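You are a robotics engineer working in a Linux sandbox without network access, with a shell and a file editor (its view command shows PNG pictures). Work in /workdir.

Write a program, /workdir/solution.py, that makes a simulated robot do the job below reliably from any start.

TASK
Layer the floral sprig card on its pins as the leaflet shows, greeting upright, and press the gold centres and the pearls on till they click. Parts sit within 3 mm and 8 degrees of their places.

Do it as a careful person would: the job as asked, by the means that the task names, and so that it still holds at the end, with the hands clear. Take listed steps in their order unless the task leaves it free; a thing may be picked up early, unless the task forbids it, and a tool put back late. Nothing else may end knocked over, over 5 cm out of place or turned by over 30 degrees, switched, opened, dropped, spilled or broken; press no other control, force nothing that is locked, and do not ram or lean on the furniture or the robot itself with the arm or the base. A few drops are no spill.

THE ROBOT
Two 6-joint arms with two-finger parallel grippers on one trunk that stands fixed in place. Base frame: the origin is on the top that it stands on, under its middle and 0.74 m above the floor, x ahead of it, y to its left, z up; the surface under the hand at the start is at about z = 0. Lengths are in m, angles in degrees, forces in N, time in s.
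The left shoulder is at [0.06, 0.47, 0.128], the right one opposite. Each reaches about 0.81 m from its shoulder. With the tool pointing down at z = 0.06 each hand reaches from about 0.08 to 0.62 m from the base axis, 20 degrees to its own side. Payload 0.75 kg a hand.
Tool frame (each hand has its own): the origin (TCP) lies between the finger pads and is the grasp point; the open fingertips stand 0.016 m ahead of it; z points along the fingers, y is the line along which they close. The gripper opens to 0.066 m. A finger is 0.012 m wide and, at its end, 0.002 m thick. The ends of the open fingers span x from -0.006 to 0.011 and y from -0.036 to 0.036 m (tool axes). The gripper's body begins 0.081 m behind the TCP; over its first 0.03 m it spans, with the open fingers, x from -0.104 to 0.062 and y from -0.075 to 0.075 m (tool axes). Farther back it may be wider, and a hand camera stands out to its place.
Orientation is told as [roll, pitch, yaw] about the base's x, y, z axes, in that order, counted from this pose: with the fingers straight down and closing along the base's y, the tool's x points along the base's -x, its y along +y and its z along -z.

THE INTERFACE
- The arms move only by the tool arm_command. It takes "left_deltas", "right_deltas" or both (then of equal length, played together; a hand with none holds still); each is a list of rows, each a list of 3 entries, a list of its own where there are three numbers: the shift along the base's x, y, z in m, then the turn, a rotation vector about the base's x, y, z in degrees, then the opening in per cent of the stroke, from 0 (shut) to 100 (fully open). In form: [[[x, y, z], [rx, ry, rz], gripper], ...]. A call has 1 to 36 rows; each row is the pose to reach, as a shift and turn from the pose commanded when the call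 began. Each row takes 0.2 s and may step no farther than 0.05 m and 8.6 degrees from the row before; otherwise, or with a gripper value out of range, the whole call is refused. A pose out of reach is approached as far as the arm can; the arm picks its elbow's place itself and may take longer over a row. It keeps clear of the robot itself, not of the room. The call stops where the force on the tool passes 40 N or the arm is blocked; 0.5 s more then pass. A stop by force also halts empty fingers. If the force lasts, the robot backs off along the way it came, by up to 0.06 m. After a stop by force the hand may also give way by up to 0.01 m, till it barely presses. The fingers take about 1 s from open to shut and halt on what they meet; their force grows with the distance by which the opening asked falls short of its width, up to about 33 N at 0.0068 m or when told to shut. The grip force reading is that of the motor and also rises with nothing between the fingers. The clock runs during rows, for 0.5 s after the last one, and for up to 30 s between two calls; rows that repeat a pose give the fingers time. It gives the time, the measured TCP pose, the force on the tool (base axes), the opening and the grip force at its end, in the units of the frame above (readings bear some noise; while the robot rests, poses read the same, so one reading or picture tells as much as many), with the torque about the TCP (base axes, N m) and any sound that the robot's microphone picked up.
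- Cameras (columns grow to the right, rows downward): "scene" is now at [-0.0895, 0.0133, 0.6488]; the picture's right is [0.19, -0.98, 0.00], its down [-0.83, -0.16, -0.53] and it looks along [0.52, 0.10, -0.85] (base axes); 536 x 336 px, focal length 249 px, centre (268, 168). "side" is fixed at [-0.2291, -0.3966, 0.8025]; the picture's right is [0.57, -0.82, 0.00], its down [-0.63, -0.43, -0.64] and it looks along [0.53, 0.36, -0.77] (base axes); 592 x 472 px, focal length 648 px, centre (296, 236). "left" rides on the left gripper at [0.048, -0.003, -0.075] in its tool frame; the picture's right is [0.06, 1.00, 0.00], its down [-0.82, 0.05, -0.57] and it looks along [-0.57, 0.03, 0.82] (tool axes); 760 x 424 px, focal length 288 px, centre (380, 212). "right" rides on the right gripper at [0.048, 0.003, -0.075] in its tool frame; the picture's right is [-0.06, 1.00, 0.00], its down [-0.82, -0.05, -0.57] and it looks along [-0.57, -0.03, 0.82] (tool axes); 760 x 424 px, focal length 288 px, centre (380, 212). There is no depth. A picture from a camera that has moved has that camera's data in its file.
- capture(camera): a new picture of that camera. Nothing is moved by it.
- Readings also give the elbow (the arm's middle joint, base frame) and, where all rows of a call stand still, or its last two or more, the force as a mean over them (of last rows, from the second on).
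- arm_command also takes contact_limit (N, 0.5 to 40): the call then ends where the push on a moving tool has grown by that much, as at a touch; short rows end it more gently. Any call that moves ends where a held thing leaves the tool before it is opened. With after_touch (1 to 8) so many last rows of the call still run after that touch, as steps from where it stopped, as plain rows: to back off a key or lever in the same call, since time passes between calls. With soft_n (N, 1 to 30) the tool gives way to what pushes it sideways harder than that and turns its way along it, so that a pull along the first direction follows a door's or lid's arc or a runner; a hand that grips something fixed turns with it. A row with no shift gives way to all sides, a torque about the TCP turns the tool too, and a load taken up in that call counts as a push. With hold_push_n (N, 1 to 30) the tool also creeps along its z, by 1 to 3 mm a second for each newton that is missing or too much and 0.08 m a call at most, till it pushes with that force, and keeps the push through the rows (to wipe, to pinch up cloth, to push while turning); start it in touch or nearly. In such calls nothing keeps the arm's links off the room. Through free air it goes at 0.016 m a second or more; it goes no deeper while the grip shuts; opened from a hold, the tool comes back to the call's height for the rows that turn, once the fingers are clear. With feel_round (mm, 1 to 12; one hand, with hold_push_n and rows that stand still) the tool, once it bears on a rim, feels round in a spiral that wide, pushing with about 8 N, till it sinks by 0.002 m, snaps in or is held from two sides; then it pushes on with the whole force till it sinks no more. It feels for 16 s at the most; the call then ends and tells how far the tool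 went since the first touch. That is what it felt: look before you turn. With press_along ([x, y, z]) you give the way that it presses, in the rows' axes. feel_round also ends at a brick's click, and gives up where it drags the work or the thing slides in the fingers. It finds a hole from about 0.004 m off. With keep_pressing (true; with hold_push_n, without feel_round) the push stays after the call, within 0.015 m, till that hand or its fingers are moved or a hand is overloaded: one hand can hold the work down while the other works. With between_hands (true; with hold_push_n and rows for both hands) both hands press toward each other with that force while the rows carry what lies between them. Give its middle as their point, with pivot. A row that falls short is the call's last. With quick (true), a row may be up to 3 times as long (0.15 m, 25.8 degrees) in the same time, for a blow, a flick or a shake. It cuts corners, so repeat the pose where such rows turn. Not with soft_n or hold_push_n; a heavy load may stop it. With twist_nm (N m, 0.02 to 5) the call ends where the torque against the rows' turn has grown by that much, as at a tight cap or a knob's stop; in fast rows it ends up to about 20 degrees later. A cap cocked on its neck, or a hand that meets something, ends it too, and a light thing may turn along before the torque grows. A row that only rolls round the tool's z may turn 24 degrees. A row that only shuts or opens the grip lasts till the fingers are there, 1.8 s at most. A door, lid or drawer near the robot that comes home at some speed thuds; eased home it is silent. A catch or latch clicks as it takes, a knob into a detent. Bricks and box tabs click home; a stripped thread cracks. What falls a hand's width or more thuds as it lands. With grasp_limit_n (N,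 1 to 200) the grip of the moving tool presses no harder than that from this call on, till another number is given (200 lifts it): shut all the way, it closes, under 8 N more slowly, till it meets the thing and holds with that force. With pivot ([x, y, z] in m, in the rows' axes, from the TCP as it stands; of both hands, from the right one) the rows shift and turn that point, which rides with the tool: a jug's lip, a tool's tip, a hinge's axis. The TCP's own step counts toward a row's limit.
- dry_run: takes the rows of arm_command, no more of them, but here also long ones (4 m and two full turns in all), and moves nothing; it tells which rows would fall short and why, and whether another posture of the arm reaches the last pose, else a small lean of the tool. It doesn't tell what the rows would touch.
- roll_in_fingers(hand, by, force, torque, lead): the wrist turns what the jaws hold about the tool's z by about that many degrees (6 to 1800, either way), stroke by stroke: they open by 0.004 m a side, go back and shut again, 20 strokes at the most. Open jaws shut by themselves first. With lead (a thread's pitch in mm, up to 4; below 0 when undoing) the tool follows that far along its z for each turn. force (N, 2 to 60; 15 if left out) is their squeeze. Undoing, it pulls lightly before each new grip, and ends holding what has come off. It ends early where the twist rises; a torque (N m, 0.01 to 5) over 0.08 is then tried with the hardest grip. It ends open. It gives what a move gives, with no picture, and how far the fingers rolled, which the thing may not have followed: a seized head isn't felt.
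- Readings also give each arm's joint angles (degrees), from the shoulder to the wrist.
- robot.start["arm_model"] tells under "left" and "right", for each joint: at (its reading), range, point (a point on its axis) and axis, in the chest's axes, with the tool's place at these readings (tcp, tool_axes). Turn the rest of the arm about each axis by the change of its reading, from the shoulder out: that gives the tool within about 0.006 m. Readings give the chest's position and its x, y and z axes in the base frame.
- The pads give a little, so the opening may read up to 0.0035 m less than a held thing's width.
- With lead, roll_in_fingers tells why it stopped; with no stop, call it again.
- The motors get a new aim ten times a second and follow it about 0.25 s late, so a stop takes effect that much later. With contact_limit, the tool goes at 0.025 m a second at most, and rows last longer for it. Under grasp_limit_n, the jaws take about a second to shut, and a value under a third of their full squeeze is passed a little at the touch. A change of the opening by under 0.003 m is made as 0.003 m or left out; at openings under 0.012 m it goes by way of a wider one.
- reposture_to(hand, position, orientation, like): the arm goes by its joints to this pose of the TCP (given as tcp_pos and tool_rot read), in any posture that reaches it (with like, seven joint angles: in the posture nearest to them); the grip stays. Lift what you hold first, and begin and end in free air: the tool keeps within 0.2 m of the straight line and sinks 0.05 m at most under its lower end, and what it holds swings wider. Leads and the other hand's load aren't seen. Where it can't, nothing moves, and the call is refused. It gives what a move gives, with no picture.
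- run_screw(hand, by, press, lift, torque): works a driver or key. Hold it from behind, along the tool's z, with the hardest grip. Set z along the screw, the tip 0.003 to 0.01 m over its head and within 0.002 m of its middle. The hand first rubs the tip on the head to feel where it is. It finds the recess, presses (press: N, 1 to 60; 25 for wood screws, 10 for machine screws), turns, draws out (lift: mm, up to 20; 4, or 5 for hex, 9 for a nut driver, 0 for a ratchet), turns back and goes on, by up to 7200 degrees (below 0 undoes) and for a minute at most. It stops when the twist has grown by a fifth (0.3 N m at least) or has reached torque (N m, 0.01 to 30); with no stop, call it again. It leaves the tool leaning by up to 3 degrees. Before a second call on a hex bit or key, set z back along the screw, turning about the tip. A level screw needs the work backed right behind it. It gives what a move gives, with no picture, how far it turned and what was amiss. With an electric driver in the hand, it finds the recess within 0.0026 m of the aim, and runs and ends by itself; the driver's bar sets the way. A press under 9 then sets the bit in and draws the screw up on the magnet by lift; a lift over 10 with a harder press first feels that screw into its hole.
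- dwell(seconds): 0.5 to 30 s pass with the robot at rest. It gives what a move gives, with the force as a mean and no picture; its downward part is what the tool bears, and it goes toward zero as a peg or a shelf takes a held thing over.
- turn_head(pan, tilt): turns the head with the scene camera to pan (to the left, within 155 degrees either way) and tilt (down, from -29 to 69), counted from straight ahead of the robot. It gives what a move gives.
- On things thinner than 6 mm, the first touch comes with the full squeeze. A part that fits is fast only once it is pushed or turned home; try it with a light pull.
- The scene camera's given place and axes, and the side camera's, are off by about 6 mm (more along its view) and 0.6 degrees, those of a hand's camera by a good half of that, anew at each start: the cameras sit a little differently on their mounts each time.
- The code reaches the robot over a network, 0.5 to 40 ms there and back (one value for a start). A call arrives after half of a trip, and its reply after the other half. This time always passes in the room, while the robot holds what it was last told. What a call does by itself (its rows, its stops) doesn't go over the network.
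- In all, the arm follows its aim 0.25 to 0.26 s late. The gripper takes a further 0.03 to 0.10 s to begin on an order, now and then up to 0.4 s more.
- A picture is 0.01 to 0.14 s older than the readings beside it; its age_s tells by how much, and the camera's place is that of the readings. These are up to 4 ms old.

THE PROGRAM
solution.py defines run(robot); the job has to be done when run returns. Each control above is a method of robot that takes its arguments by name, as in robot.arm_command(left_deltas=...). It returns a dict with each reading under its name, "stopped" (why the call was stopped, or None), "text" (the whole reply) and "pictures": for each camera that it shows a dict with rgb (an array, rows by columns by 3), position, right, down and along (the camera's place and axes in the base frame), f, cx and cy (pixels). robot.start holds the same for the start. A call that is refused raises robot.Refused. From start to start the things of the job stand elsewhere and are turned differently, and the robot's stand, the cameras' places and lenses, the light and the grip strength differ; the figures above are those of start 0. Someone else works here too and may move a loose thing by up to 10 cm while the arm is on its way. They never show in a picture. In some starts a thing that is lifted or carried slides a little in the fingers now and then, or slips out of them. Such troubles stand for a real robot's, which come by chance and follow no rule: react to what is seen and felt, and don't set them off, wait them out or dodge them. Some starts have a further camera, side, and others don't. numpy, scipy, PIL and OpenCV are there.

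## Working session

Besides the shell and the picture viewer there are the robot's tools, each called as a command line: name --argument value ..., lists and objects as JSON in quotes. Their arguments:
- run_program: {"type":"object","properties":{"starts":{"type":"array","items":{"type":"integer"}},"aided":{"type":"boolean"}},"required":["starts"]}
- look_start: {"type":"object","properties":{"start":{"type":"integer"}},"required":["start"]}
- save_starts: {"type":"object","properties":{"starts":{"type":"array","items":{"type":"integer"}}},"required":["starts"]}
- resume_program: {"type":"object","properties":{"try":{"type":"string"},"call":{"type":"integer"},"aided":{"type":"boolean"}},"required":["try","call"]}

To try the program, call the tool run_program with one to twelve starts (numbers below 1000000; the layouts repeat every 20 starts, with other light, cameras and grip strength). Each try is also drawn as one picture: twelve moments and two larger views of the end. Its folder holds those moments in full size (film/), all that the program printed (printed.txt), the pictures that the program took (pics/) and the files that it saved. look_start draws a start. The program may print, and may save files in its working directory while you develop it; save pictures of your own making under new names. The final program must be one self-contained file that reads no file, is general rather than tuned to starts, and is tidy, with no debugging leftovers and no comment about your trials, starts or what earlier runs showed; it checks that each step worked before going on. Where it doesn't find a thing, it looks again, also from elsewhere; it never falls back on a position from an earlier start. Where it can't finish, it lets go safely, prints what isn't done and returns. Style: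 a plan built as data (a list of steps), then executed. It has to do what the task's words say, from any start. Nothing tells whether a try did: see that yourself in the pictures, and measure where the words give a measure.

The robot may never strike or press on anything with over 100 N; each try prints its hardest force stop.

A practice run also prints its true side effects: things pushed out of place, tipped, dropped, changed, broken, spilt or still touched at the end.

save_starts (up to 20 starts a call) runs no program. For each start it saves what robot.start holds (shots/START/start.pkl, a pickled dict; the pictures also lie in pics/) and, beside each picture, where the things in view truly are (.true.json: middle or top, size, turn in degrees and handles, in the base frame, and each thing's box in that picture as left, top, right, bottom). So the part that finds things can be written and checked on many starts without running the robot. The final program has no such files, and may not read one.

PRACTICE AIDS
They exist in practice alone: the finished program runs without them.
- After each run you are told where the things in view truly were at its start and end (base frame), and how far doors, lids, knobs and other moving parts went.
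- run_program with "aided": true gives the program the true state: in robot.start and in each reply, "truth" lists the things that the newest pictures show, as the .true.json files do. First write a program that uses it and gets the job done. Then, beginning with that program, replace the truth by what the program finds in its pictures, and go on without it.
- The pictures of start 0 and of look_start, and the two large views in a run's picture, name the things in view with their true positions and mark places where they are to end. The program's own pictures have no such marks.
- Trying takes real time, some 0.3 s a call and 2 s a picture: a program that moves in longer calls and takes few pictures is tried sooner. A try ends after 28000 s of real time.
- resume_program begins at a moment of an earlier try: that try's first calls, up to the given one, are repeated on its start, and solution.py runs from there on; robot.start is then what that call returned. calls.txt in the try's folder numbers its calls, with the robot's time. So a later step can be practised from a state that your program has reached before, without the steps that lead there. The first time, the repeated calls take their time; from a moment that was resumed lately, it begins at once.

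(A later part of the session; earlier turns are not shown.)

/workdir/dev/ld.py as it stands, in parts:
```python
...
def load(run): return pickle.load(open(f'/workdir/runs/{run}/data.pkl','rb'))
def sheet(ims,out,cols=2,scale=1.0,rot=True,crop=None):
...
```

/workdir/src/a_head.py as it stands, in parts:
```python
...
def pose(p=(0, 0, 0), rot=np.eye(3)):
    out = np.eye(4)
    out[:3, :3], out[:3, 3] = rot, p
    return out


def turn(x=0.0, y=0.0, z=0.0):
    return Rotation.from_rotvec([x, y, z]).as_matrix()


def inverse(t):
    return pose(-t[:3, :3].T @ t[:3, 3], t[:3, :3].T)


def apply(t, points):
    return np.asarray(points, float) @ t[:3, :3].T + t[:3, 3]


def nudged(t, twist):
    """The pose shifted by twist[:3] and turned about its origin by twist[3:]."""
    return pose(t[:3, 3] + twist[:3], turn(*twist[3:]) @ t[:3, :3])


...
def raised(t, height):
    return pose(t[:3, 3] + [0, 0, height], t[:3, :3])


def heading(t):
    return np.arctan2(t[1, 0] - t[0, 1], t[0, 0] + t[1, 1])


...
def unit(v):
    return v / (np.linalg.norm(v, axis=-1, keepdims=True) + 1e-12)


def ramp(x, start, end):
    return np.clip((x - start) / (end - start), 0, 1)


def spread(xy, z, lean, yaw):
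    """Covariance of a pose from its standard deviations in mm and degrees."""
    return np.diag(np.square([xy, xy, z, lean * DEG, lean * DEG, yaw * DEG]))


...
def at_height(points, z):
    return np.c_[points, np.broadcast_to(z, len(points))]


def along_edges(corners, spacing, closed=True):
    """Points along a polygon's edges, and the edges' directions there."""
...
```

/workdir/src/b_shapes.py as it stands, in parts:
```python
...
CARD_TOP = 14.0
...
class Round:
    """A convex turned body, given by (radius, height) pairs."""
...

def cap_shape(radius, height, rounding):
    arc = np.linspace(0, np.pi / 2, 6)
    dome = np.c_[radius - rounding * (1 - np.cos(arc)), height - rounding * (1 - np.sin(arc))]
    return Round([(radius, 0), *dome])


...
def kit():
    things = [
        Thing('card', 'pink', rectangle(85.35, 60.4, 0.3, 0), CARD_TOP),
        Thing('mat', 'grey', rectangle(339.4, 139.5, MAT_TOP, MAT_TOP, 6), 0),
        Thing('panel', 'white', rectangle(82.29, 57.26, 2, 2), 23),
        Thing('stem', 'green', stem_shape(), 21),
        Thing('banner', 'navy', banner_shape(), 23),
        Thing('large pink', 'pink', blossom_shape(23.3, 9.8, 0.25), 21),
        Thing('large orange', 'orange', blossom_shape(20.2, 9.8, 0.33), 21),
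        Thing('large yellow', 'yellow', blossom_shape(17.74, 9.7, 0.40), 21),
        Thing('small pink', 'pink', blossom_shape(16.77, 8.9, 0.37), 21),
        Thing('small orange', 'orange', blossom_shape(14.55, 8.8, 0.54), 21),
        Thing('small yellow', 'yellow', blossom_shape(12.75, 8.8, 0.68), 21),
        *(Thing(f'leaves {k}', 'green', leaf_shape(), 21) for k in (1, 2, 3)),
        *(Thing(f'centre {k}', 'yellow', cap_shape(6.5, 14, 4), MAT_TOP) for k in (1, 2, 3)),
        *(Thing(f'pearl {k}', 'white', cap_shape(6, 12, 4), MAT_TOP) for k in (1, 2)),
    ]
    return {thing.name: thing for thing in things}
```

View /workdir/v/a.png

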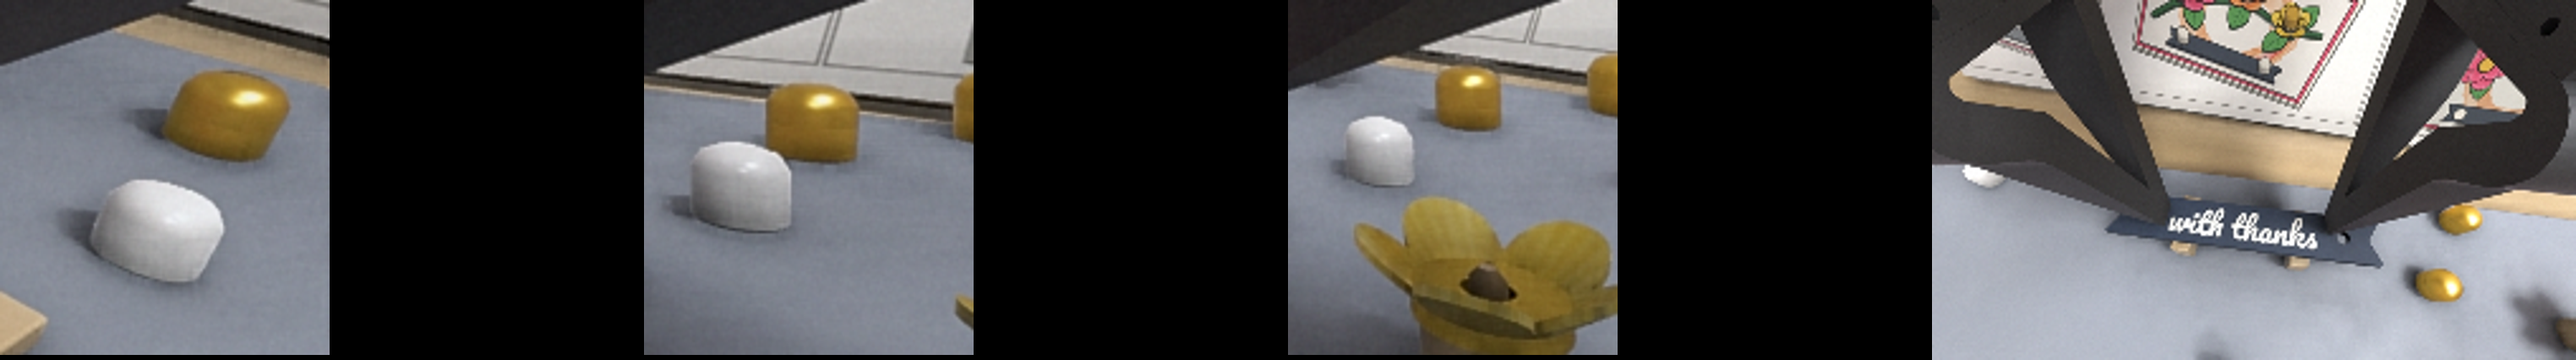

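```bash
cd /workdir/src && python3 - <<'E'
s=open('b_shapes.py').read()
s=s.replace('''def cap_shape(radius, height, rounding):
    arc = np.linspace(0, np.pi / 2, 6)
    dome = np.c_[radius - rounding * (1 - np.cos(arc)), height - rounding * (1 - np.sin(arc))]
    return Round([(radius, 0), *dome])
''','''def cap_shape(radius, height, dome):
    arc = np.linspace(0, np.pi / 2, 8)
    return Round([(radius, 0), *np.c_[radius * np.cos(arc), height - dome * (1 - np.sin(arc))]])


class Fingers:
    """The edges of both fingers that the hand's own camera sees."""
    SIDE = np.array([(10.1, 15.9, -28), (4.85, 2.14, 0), (4.85, 0, 0), (-4.85, 0, 0), (-16.1, 3.2, -30)])

    def __init__(self, opening):
        self.sides = [(self.SIDE + [0, opening / 2, 0]) * [1, sign, 1] for sign in (1, -1)]

    def outline(self, eye):
        lines = [along_edges(side[k:k + 2][::sign], 1.0, closed=False)
                 for side, sign in zip(self.sides, (-1, 1)) for k in (0, 2, 3)]
        return np.vstack([p[1:-1] for p, _ in lines]), np.vstack([w[1:-1] for _, w in lines])
''').replace("cap_shape(6.5, 14, 4)","cap_shape(6.5, 14, 4.5)").replace("cap_shape(6, 12, 4)","cap_shape(6, 12, 4.2)")
open('b_shapes.py','w').write(s)
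E
cat > c_vision.py <<'E'

# ---------------------------------------------------------------- pictures

HUES = {'pink': (-8, 40, 0.32), 'orange': (-60, -35, 0.44), 'yellow': (-95, -66, 0.52),
        'green': (-155, -108, 0.28), 'navy': (90, 155, 0.07)}


def log_colour(rgb):
    """Log red over green, log blue over green and log brightness."""
    logs = np.log(np.float32(rgb) + 6)
    return np.stack([logs[..., 0] - logs[..., 1], logs[..., 2] - logs[..., 1], logs.mean(-1)], -1)


def grey_of(rgb):
    """The colour that the grey things have in this picture."""
    colours = log_colour(cv2.GaussianBlur(rgb, (0, 0), 1))[::2, ::2].reshape(-1, 3)
    colours = colours[colours[:, 2] > 4.4]
    grey = np.array([0, 0.06, 0])
    for radius in (0.15, 0.07, 0.04, 0.04):
        grey = np.median(colours[np.hypot(*(colours - grey).T[:2]) < radius], axis=0)
    return np.float32(grey)


def likeness(colour, seen, around):
    """How much the seen colours, beside those around them, are of that colour (0 to 1)."""
    strength = np.hypot(seen[..., 0], seen[..., 1])
    lighter = seen[..., 2] - around[..., 2]
    if colour == 'dark':
        return ramp(lighter, -0.25, -0.55)
    if colour == 'white':
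        plain = ramp(strength, 0.28, 0.18)
        return plain * np.maximum(ramp(lighter, 0.06, 0.18), ramp(np.hypot(around[..., 0], around[..., 1]), 0.1, 0.3))
    if colour == 'grey':
        return ramp(strength, 0.2, 0.1) * ramp(around[..., 0] - around[..., 1], 0.15, 0.3)
    if colour == 'any':
        return ramp(np.linalg.norm(seen - around, axis=-1), 0.08, 0.25)
    low, high, least = HUES[colour]
    hue = np.arctan2(seen[..., 1], seen[..., 0]) / DEG
    match = ramp(hue, low - 5, low + 5) * ramp(hue, high + 5, high - 5) * ramp(strength, 0.7 * least, 1.3 * least)
    return match * ramp(lighter, -0.12, -0.3) if colour == 'navy' else match


def sample(image, px):
    return cv2.remap(image, np.float32(px[..., 0]), np.float32(px[..., 1]), cv2.INTER_LINEAR)


def fill(mask, px, value=1):
    cv2.fillPoly(mask, [np.int32(np.clip(px, -3e4, 3e4) * 16)], value, shift=4)


class View:
    """One picture, with the pose of its camera as far as it is known."""

    def __init__(self, picture, grey, camera):
        self.rgb = np.float32(picture['rgb'])
        self.colours = log_colour(cv2.GaussianBlur(self.rgb, (0, 0), 0.7)) - grey
        self.grey, self.camera = grey, camera
        self.focal, self.centre = picture['f'], np.array([picture['cx'], picture['cy']]) - 0.5
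        self.free = np.pad(np.ones(np.subtract(self.rgb.shape[:2], 2), np.float32), 1)

    def project(self, points):
        local = apply(inverse(self.camera), points)
        return self.centre + self.focal * local[:, :2] / np.maximum(local[:, 2:], 5)

    def on_level(self, px, z):
        """Where the rays through these pixels meet the height z."""
        rays = at_height((np.atleast_2d(px) - self.centre) / self.focal, 1) @ self.camera[:3, :3].T
        return self.camera[:3, 3] + rays * (z - self.camera[2, 3]) / np.minimum(rays[:, 2:], -0.02)

    def eye(self, where):
        return apply(inverse(where), self.camera[:3, 3])

    def cover(self, shape, where):
        return self.project(apply(where, shape.cover(self.eye(where))))

    def hide_fingers(self, hand, opening):
        rows, columns = self.free.shape
        for side in Fingers(max(opening - 0.6, 0)).sides:
            knee, *tip, back = self.project(apply(hand, side))
            outward = np.sign(knee[0] - tip[0][0])
            shoulder = knee + [outward * 45, 4]
            border = shoulder + [outward * columns, -60]
            far = back + 8 * (back - tip[-1])
            fill(self.free, np.array([border, shoulder, knee, *tip, far, [border[0], 9 * rows]]), 0)

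    def find_edges(self, px, normals, colour, reach, free):
        """For each pixel, how far along its normal the colour ends, and whether it does."""
        steps = np.arange(-reach - 3, reach + 4)
        lines = px[:, None] + steps[None, :, None] * normals[:, None]
        seen, clear = sample(self.colours, lines), sample(free, lines)

        def shifted(values, k):
            return values[:, 3 + k:len(steps) - 3 + k]

        score = np.minimum(np.minimum(shifted(clear, -3), shifted(clear, 3)), shifted(clear, 0))
        for k in (2, 3):
            inside, outside = shifted(seen, -k), shifted(seen, k)
            match = likeness(colour, inside, outside)
            if colour in HUES:
                match = match * (1 - likeness(colour, outside, inside))
            score = np.minimum(score, match)
        slope = np.linalg.norm(shifted(seen, 1) - shifted(seen, -1), axis=-1)
        score = score * (0.3 + 0.7 * slope / (np.max(slope * (score > 0.3), axis=1, keepdims=True) + 1e-6))
        best = np.argmax(score * (1 - 0.5 * abs(steps[3:-3]) / (reach + 1)), axis=1)
        found = score[np.arange(len(best)), best] > 0.25
        offsets = np.float64(steps[3:-3][best])
        for _ in range(2):
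            profile = sample(self.rgb, px[:, None] + (offsets[:, None] + np.linspace(-3, 3, 13))[..., None] * normals[:, None])
            outside = profile[:, -2:].mean(1)
            jump = profile[:, :2].mean(1) - outside
            key = jump - 0.6 * jump.mean(1, keepdims=True) * (colour in HUES and colour != 'navy')
            share = np.einsum('nkc,nc->nk', profile - outside[:, None], key) / (np.sum(jump * key, 1)[:, None] + 1e-6)
            offsets += np.clip(0.5 * np.clip(share[:, 1:-1], -0.3, 1.3).sum(1) - 2.75, -1.5, 1.5)
        return offsets, found & (np.linalg.norm(jump, axis=1) > 15)

    def trace(self, thing, reach, free):
        """Points of the thing's outline that show, each with the pixel and normal of the edge found there."""
        points, ways = thing.shape.outline(self.eye(thing.pose))
        px = self.project(apply(thing.pose, points))
        depth = apply(inverse(self.camera) @ thing.pose, points)[:, 2]
        shown = (sample(free, px[None])[0] > 0.5) & (depth > 20)
        points, ways, px = points[shown], ways[shown], px[shown]
        if not shown.any():
            return points, px, px, 0
        normals = unit(self.project(apply(thing.pose, points + 0.1 * ways)) - px) @ [[0, 1], [-1, 0]]
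        offsets, found = self.find_edges(px, normals, thing.colour, reach, free)
        return points[found], (px + offsets[:, None] * normals)[found], normals[found], shown.sum()

    def misfit(self, where, points, px, normals):
        """Pixels from the outline to its edges, and their change with a shift of each point."""
        world = apply(where, points)
        local = apply(inverse(self.camera), world)
        slopes = np.c_[normals, -np.sum(normals * local[:, :2], 1) / local[:, 2]] * self.focal / local[:, 2:]
        return np.sum((px - self.project(world)) * normals, 1), slopes @ self.camera[:3, :3].T, world


@dataclass
class Match:
    """How well a thing's outline lies on the edges of a picture."""
    shown: int = 0
    hits: int = 0

    def good(self, share=0.5, least=12):
        return self.hits >= max(least, share * self.shown)


def align(view, things, camera_doubt, pivot, reaches):
    """Fits the camera and the things to the picture, each as far as its doubt allows.

    The camera's doubt is that of a twist about the pivot. Returns the twist
    that was made, the doubt that is left of it, and each thing's match.
    """
    mount = inverse(pose(pivot)) @ view.camera
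    priors = [pose(pivot)] + [thing.pose for thing in things]
    weights = [np.linalg.inv(d + 1e-12 * np.eye(6)) for d in [camera_doubt] + [thing.doubt for thing in things]]
    twists = np.zeros((len(priors), 6))
    matches = {thing: Match() for thing in things}
    for reach in reaches:
        free, traces = view.free.copy(), {}
        for thing in sorted(things, key=lambda t: -t.pose[2, 3] - t.shape.top):
            traces[thing] = view.trace(thing, reach, free)
            fill(free, view.cover(thing.shape, thing.pose), 0)
        scale = max(0.45, (reach - 1.5) / 3.5)
        for _ in range(3):
            normal, pull = np.zeros((twists.size, twists.size)), np.zeros(twists.size)
            for k, weight in enumerate(weights):
                normal[6 * k:6 * k + 6, 6 * k:6 * k + 6] = weight
                pull[6 * k:6 * k + 6] = -weight @ twists[k]
            for k, thing in enumerate(things, 1):
                errors, slopes, world = view.misfit(thing.pose, *traces[thing][:3])
                matches[thing] = Match(traces[thing][3], int(np.sum(abs(errors) < 1.0)))
                rows = np.c_[-slopes, -np.cross(world - pivot - twists[0, :3], slopes),
                             slopes, np.cross(world - thing.pose[:3, 3], slopes)]
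                trust = 0.4 / (scale ** 2 + errors ** 2)
                index = np.r_[:6, 6 * k:6 * k + 6]
                normal[np.ix_(index, index)] += rows.T @ (rows * trust[:, None])
                pull[index] += rows.T @ (trust * errors)
            doubts = np.linalg.inv(normal)
            twists += (doubts @ pull).reshape(-1, 6)
            view.camera = nudged(priors[0], twists[0]) @ mount
            for k, thing in enumerate(things, 1):
                thing.pose = nudged(priors[k], twists[k])
    for k, thing in enumerate(things, 1):
        thing.doubt = doubts[6 * k:6 * k + 6, 6 * k:6 * k + 6]
    return twists[0], doubts[:6, :6], matches


def blobs(view, colour, area, zoom):
    """Patches of that colour within the area, as pixel lists."""
    seen = cv2.resize(view.colours, None, fx=zoom, fy=zoom, interpolation=cv2.INTER_LINEAR)
    inside = cv2.resize(area, None, fx=zoom, fy=zoom, interpolation=cv2.INTER_NEAREST) > 0
    around = np.zeros_like(seen)
    around[..., 2] = cv2.resize(mat_brightness(view, area), seen.shape[1::-1])
    mask = np.uint8((likeness(colour, seen, around) > 0.5) & inside)
    found = []
    for contour in cv2.findContours(mask, cv2.RETR_EXTERNAL, cv2.CHAIN_APPROX_SIMPLE)[0]:
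        if cv2.contourArea(contour) >= 4 * zoom ** 2:
            found.append((contour[:, 0] + 0.5) / zoom - 0.5)
    return found


def mat_brightness(view, area):
    """The mat's brightness, carried over what lies on it."""
    plain = (area > 0) & (np.hypot(view.colours[..., 0], view.colours[..., 1]) < 0.08)
    level = np.median(view.colours[plain, 2]) if plain.any() else 0
    plain = np.float32(plain & (abs(view.colours[..., 2] - level) < 0.2))
    total = cv2.GaussianBlur(plain * (view.colours[..., 2] - level), (0, 0), 12)
    return level + total / (cv2.GaussianBlur(plain, (0, 0), 12) + 0.01)


def overlay(view, thing, blob, height):
    """The pose at that height in which the thing covers the blob best, and the share that they have in common."""
    size = 96
    middle = blob.mean(0)
    scale = 0.3 * size / max(np.linalg.norm(blob - middle, axis=1).max(), 1)

    def drawn(px):
        mask = np.zeros((size, size), np.float32)
        fill(mask, (px - middle) * scale + size / 2)
        return mask

    def centroid(px):
        moments = cv2.moments(np.float32(px))
        return np.array([moments['m10'], moments['m01']]) / moments['m00']

    patch, level = drawn(blob), height + 0.7 * thing.shape.top
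    free = sample(view.free, (np.stack(np.meshgrid(*[np.arange(size)] * 2), -1) - size / 2) / scale + middle)
    aim = view.on_level(centroid(blob), level)[0]
    best = (0, None)
    for yaw in np.arange(-thing.shape.period / 2, thing.shape.period / 2, 6 * DEG):
        where = pose([*aim[:2], height], turn(z=yaw))
        where[:3, 3] += aim - view.on_level(centroid(view.cover(thing.shape, where)), level)[0]
        model = drawn(view.cover(thing.shape, where)) * free
        share = np.minimum(model, patch).sum() / np.maximum(model, patch).sum()
        if share > best[0]:
            best = (share, where)
        if not 0.3 < model.sum() / patch.sum() < 2.5:
            break
    return best

E
cat > /workdir/dev/t_scene.py <<'E'
import sys,pickle,json,time; sys.path.insert(0,'/workdir/dev')
exec(''.join(open(f'/workdir/src/{n}.py').read() for n in ('a_head','b_shapes','c_vision')))
from ld import sheet
np.set_printoptions(precision=2,suppress=True,linewidth=200)
def cam(p): return pose(1e3*np.array(p['position']),Rotation.from_matrix(np.array([p['right'],p['down'],p['along']]).T).as_matrix())
for s in range(20):
    t0=time.time()
    st=pickle.load(open(f'/workdir/shots/{s}/start.pkl','rb')); p=st['pictures']['scene']; K=kit()
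    tr=json.load(open(f'/workdir/shots/{s}/pics/000_scene.true.json'))['things']
    c=[x['centre'] for x in tr if x['name']=='inked panel'][0]; Wt=inverse(pose([c[0]*1e3+10,c[1]*1e3-230,0],turn(z=-90*DEG)))
    W=pose(rot=turn(z=90*DEG)); v=View(p,grey_of(p['rgb']),W@cam(p))
    sh,where=max((overlay(v,K['card'],b,CARD_TOP) for b in blobs(v,'pink',v.free,1)),key=lambda x:x[0])
    W=inverse(raised(where,-CARD_TOP))@W; v.camera=W@cam(p)
    K['card'].pose=pose([0,0,CARD_TOP]); K['card'].doubt=spread(0,0,0,0); K['mat'].pose=pose([0,50,0]); K['mat'].doubt=spread(10,0,0,2)
    tw,d,m=align(v,[K['card'],K['mat']],spread(15,5,.6,4),np.zeros(3),(16,10,6,4,3,3))
    print(s,round(sh,2),(W@inverse(Wt))[:2,3],round(heading(W@inverse(Wt))/DEG,1),tw[:3],tw[3:]/DEG,K['mat'].pose[:2,3],list(m.values()))
    area=np.zeros_like(v.free); fill(area,v.project(at_height(K['mat'].shape.rim[:,:2]+K['mat'].pose[:2,3],25))); fill(area,v.cover(K['mat'].shape,K['mat'].pose)); fill(area,v.project(np.array([[-90,-65,14],[90,-65,14],[90,65,14],[-90,65,14]])),0)
    B={c:blobs(v,c,area,3) for c in ('pink','orange','yellow','green','white','navy')}
    cand=[(*overlay(v,t,b,t.rest),t,(t.colour,i)) for t in list(K.values())[2:] for i,b in enumerate(B[t.colour])]
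    used=set(); out=[]
    for sh,where,t,key in sorted(cand,key=lambda x:-x[0]):
        if t.pose is None and key not in used and sh>.3:
            t.pose=where; used.add(key); P=np.array([apply(Wt,np.array(x['centre'])*1e3)[:2] for x in tr]); e=np.linalg.norm(P-where[:2,3]+([2,20] if t.name=='stem' else 0),axis=1).min()
            out.append(f"{t.name[0]+t.name.split()[-1][0]}:{sh:.2f}/{e:.0f}/{heading(where)/DEG:.0f}")
    print('   ',' '.join(sorted(out)),'MISSING',[t.name for t in K.values() if t.pose is None],round(time.time()-t0,1))
E
python3 /workdir/dev/t_scene.py
```

```text
0 0.94 [-4.54  6.96] 0.0 [-0.04 -0.03  1.31] [0.31 0.08 0.09] [-0.35 50.68] [Match(shown=np.int64(168), hits=164), Match(shown=np.int64(318), hits=290)]
    c1:0.86/7/-3 l1:0.90/2/-0 l2:0.90/2/-0 l3:0.89/2/-0 lp:0.90/3/0 p1:0.69/4/-3 p2:0.69/44/-3 pp:0.97/1/-0 so:0.79/2/12 sp:0.89/2/0 sy:0.74/3/0 MISSING ['stem', 'banner', 'large orange', 'large yellow', 'centre 2', 'centre 3'] 0.4
1 0.95 [ 1.05 -3.04] 0.0 [ 0.06 -0.6   1.6 ] [0.08 0.12 0.04] [-0.53 49.13] [Match(shown=np.int64(168), hits=165), Match(shown=np.int64(318), hits=288)]
    c1:0.83/6/-3 l1:0.90/2/-0 l2:0.88/2/-0 l3:0.87/3/-0 lp:0.85/4/0 p1:0.74/2/-3 p2:0.51/57/-3 pp:0.98/1/-0 so:0.85/2/0 sp:0.88/2/0 sy:0.80/3/-36 MISSING ['stem', 'banner', 'large orange', 'large yellow', 'centre 2', 'centre 3'] 0.4
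2 0.96 [-1.62  1.7 ] 0.0 [ 0.33  1.86 -3.61] [-0.07 -0.    0.55] [ 0.27 49.84] [Match(shown=np.int64(168), hits=166), Match(shown=np.int64(318), hits=284)]
    bb:0.32/43/-66 c1:0.84/7/-3 l1:0.91/3/-0 l2:0.90/3/-0 l3:0.89/3/-0 lp:0.88/4/0 p1:0.47/70/-3 p2:0.47/5/-3 pp:0.99/2/-0 so:0.87/3/6 sp:0.89/3/0 sy:0.80/3/18 MISSING ['stem', 'large orange', 'large yellow', 'centre 2', 'centre 3'] 0.4
3 0.98 [-13.03   3.86] 0.0 [ 0.58  4.56 -9.4 ] [0.11 0.41 0.54] [ 0.17 50.96] [Match(shown=np.int64(168), hits=163), Match(shown=np.int64(318), hits=297)]
    bb:0.37/30/-6 c1:0.78/7/-3 l1:0.91/1/-0 l2:0.91/1/-0 l3:0.86/1/-0 lp:0.88/3/0 p1:0.76/36/-3 p2:0.41/55/-3 pp:0.99/1/-0 so:0.82/1/6 sp:0.89/2/0 sy:0.75/1/0 MISSING ['stem', 'large orange', 'large yellow', 'centre 2', 'centre 3'] 0.4
4 0.9 [-5.17  6.98] 0.0 [ 0.45 -3.96  8.13] [ 0.64 -0.18  0.15] [ 0.25 50.69] [Match(shown=np.int64(168), hits=167), Match(shown=np.int64(318), hits=267)]
    bb:0.30/41/-78 c1:0.75/7/-3 l1:0.90/1/-0 l2:0.89/1/-0 l3:0.87/1/-0 lo:0.30/4/-36 lp:0.89/3/0 ly:0.74/3/18 p1:0.70/3/-3 p2:0.52/44/-3 pp:0.99/1/-0 so:0.82/2/6 sp:0.89/2/0 ss:0.51/3/0 MISSING ['small yellow', 'centre 2', 'centre 3'] 0.4
5 0.91 [-9.24  2.74] 0.0 [ 0.17 -2.48  4.21] [-0.02  0.39  0.77] [-0.51 48.93] [Match(shown=np.int64(168), hits=164), Match(shown=np.int64(318), hits=301)]
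    c1:0.67/9/-3 l1:0.85/1/-0 l2:0.82/2/-0 l3:0.81/2/-0 lp:0.85/3/0 p1:0.63/3/-3 p2:0.39/57/-3 pp:0.98/1/-0 so:0.61/3/18 sp:0.84/2/-6 sy:0.82/3/0 MISSING ['stem', 'banner', 'large orange', 'large yellow', 'centre 2', 'centre 3'] 0.4
6 0.92 [ -4.56 -14.19] 0.0 [-0.59 -4.98 11.42] [-0.22  0.3  -0.8 ] [-0.5 49.3] [Match(shown=np.int64(168), hits=166), Match(shown=np.int64(318), hits=290)]
    bb:0.30/43/-90 c1:0.87/6/-3 l1:0.90/3/-0 l2:0.90/3/-0 l3:0.87/4/-0 lp:0.87/5/0 p1:0.81/1/-3 p2:0.65/29/-3 pp:0.98/2/-0 so:0.87/3/0 sp:0.88/3/0 sy:0.80/3/30 MISSING ['stem', 'large orange', 'large yellow', 'centre 2', 'centre 3'] 0.4
7 0.96 [5.37 4.42] 0.0 [-0.24  2.53 -4.29] [ 0.36 -0.21 -0.13] [ 0.1  49.27] [Match(shown=np.int64(168), hits=166), Match(shown=np.int64(318), hits=289)]
    c1:0.85/7/-3 l1:0.90/1/-0 l2:0.88/1/-0 l3:0.86/1/-0 lp:0.86/4/0 p1:0.75/38/-3 p2:0.68/5/-3 pp:0.98/0/-0 so:0.84/2/6 sp:0.88/2/0 sy:0.83/3/12 MISSING ['stem', 'banner', 'large orange', 'large yellow', 'centre 2', 'centre 3'] 0.4
8 0.96 [-6.9  -7.68] 0.0 [-0.16  0.94 -1.15] [-0.45  0.77 -0.51] [-0.72 49.84] [Match(shown=np.int64(168), hits=163), Match(shown=np.int64(318), hits=284)]
    c1:0.75/6/-3 l1:0.93/2/-0 l2:0.91/2/-0 l3:0.87/2/-0 lp:0.91/3/0 p1:0.76/47/-3 p2:0.36/59/-3 pp:0.98/1/-0 so:0.79/2/6 sp:0.90/2/0 ss:0.48/5/0 sy:0.74/3/12 MISSING ['banner', 'large orange', 'large yellow', 'centre 2', 'centre 3'] 0.4
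9 0.95 [-4.7   1.03] 0.0 [-0.18 -0.02  0.95] [-0.15  0.39  0.13] [-0.39 50.51] [Match(shown=np.int64(168), hits=166), Match(shown=np.int64(318), hits=279)]
    bb:0.32/41/-72 c1:0.73/6/-3 l1:0.91/2/-0 l2:0.91/1/-0 l3:0.88/2/-0 lp:0.92/3/0 p1:0.77/2/-3 p2:0.55/51/-3 pp:0.99/1/-0 so:0.79/2/12 sp:0.89/2/0 sy:0.78/3/12 MISSING ['stem', 'large orange', 'large yellow', 'centre 2', 'centre 3'] 0.4
10 0.95 [ 7.42 -6.89] 0.0 [-0.25 -0.2   0.49] [-0.12 -0.33 -0.47] [-0.16 50.29] [Match(shown=np.int64(168), hits=165), Match(shown=np.int64(318), hits=287)]
    c1:0.76/6/-3 l1:0.92/2/-0 l2:0.89/2/-0 l3:0.88/3/-0 lo:0.30/5/-36 lp:0.86/4/0 p1:0.68/4/-3 p2:0.41/56/-3 pp:0.98/2/-0 so:0.84/3/6 sp:0.89/3/0 sy:0.78/3/12 MISSING ['stem', 'banner', 'large yellow', 'centre 2', 'centre 3'] 0.4
11 0.91 [1.89 3.66] 0.0 [-0.66 -6.19 12.67] [-0.02 -0.42 -0.48] [ 0.69 49.53] [Match(shown=np.int64(168), hits=167), Match(shown=np.int64(318), hits=279)]
    c1:0.81/7/-3 l1:0.90/1/-0 l2:0.89/2/-0 l3:0.88/2/-0 lp:0.87/3/0 p1:0.62/35/-3 p2:0.46/59/-3 pp:0.99/1/-0 so:0.87/2/6 sp:0.89/2/6 sy:0.77/2/-12 MISSING ['stem', 'banner', 'large orange', 'large yellow', 'centre 2', 'centre 3'] 0.4
12 0.9 [ -1.87 -11.54] 0.0 [ 0.16 -4.36  9.49] [-0.33  0.   -0.26] [-1.13 49.26] [Match(shown=np.int64(168), hits=162), Match(shown=np.int64(318), hits=289)]
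    bb:0.34/44/-90 c1:0.79/6/-3 l1:0.88/2/-0 l2:0.86/2/-0 l3:0.82/3/-0 lp:0.86/4/0 p1:0.35/45/-3 p2:0.35/52/-3 pp:0.96/1/-0 so:0.86/2/6 sp:0.87/2/0 sy:0.82/4/30 MISSING ['stem', 'large orange', 'large yellow', 'centre 2', 'centre 3'] 0.4
13 0.95 [ 8.   -6.62] 0.0 [-0.14  0.67 -0.19] [-0.15  0.05 -0.63] [-0.72 51.  ] [Match(shown=np.int64(168), hits=167), Match(shown=np.int64(318), hits=291)]
    bb:0.30/36/-90 c1:0.84/6/-3 l1:0.89/2/-0 l2:0.87/2/-0 l3:0.86/2/-0 lp:0.88/4/0 p1:0.65/6/-3 p2:0.54/33/-3 pp:0.97/1/-0 so:0.84/2/6 sp:0.89/3/0 sy:0.80/3/18 MISSING ['stem', 'large orange', 'large yellow', 'centre 2', 'centre 3'] 0.4
14 0.95 [ 2.7  -8.04] 0.0 [-0.35  2.14 -3.69] [-0.13  0.05 -0.37] [-0.97 49.5 ] [Match(shown=np.int64(168), hits=166), Match(shown=np.int64(318), hits=282)]
    bb:0.35/41/-78 c1:0.86/7/-3 l1:0.90/3/-0 l2:0.89/2/-0 l3:0.89/3/-0 lp:0.87/4/6 p1:0.65/3/-3 p2:0.46/55/-3 pp:0.98/1/-0 so:0.84/2/0 sp:0.89/2/0 sy:0.79/3/12 MISSING ['stem', 'large orange', 'large yellow', 'centre 2', 'centre 3'] 0.4
15 0.92 [5.07 3.75] 0.0 [ 0.2  -2.08  4.  ] [-0.22  0.01 -0.08] [-0.51 49.23] [Match(shown=np.int64(168), hits=163), Match(shown=np.int64(318), hits=292)]
    bb:0.35/23/-66 c1:0.80/7/-3 l1:0.90/3/-0 l2:0.86/3/-0 l3:0.86/3/-0 lp:0.87/5/0 p1:0.39/56/-3 pp:0.96/1/-0 so:0.86/2/6 sp:0.87/3/0 sy:0.79/4/18 MISSING ['stem', 'large orange', 'large yellow', 'centre 2', 'centre 3', 'pearl 2'] 0.4
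16 0.93 [ 3.   -0.04] 0.0 [ 0.08  1.38 -2.72] [-0.47 -0.31  0.3 ] [-0.04 49.57] [Match(shown=np.int64(168), hits=162), Match(shown=np.int64(318), hits=300)]
    bb:0.34/23/-6 c1:0.72/6/-3 l1:0.89/2/-0 l2:0.88/2/-0 l3:0.86/2/-0 lp:0.88/4/0 p1:0.43/60/-3 p2:0.40/60/-3 pp:0.98/1/-0 so:0.86/2/6 sp:0.88/3/0 sy:0.84/3/-6 MISSING ['stem', 'large orange', 'large yellow', 'centre 2', 'centre 3'] 0.4
17 0.96 [ -1.7 -10.3] 0.0 [ 0.11 -0.89  2.56] [-0.35  0.13  0.27] [-0.57 50.22] [Match(shown=np.int64(168), hits=167), Match(shown=np.int64(318), hits=277)]
    c1:0.73/8/-3 c2:0.36/2/-3 l1:0.94/2/-0 l2:0.91/2/-0 l3:0.91/2/-0 lo:0.34/4/-36 lp:0.90/3/6 p1:0.55/4/-3 p2:0.41/55/-3 pp:0.99/1/-0 so:0.77/2/12 sp:0.89/2/0 ss:0.58/3/0 sy:0.72/3/0 MISSING ['banner', 'large yellow', 'centre 3'] 0.4
18 0.95 [-5.61 -0.04] 0.0 [ 0.32  0.57 -0.47] [ 0.23  0.27 -0.11] [ 0.3  50.69] [Match(shown=np.int64(168), hits=166), Match(shown=np.int64(318), hits=278)]
    c1:0.76/6/-3 l1:0.89/2/-0 l2:0.89/2/-0 l3:0.88/2/-0 lo:0.73/3/6 lp:0.89/3/0 ly:0.75/3/0 p1:0.88/3/-3 p2:0.77/30/-3 pp:0.97/1/-0 so:0.62/3/0 sp:0.89/2/0 MISSING ['stem', 'banner', 'small yellow', 'centre 2', 'centre 3'] 0.4
19 0.96 [0.94 6.64] 0.0 [-0.01  1.5  -2.57] [ 0.37 -0.03 -0.05] [ 0.6  50.78] [Match(shown=np.int64(168), hits=167), Match(shown=np.int64(318), hits=270)]
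    c1:0.76/7/-3 l1:0.91/1/-0 l2:0.90/1/-0 l3:0.89/1/-0 lo:0.30/3/-36 lp:0.90/3/0 ly:0.74/3/12 p1:0.62/5/-3 p2:0.55/31/-3 pp:0.98/1/-0 so:0.77/2/12 sp:0.91/2/0 ss:0.60/2/0 MISSING ['banner', 'small yellow', 'centre 2', 'centre 3'] 0.4
```

```bash
cd /workdir/dev; cat > t_mask.py <<'E'
exec(open('t_scene.py').read().split('for s in range')[0])
ims=[]
for s in (0,4,12):
    st=pickle.load(open(f'/workdir/shots/{s}/start.pkl','rb')); p=st['pictures']['scene']; v=View(p,grey_of(p['rgb']),cam(p))
    dx=[0,0,50,0,50,100,0,50,-50,-50,50,0,0,0,0,50,0,0,0,0][s]; dy=50 if s in(2,4,7,15) else 0
    yy,xx=np.meshgrid(np.arange(340,-360,-.7)+dy,np.arange(410,110,-.7)+dx); q=v.project(np.c_[xx.ravel(),yy.ravel(),0*xx.ravel()+20]).reshape(*xx.shape,2)
    im=sample(v.rgb,q).astype(np.uint8); F=sample(v.colours,q); ar=np.zeros_like(F); ar[...,2]=sample(mat_brightness(v,v.free),q)
    m=np.zeros_like(im)
    for c,col in dict(pink=(255,0,120),orange=(255,120,0),yellow=(255,255,0),green=(0,200,0),white=(255,255,255),navy=(0,0,255)).items(): m[likeness(c,F,ar)>.5]=col
    ims+=[im,m]
sheet(ims,'a',2,rot=False)
E
python3 t_mask.py
```

```text
(no output)
```

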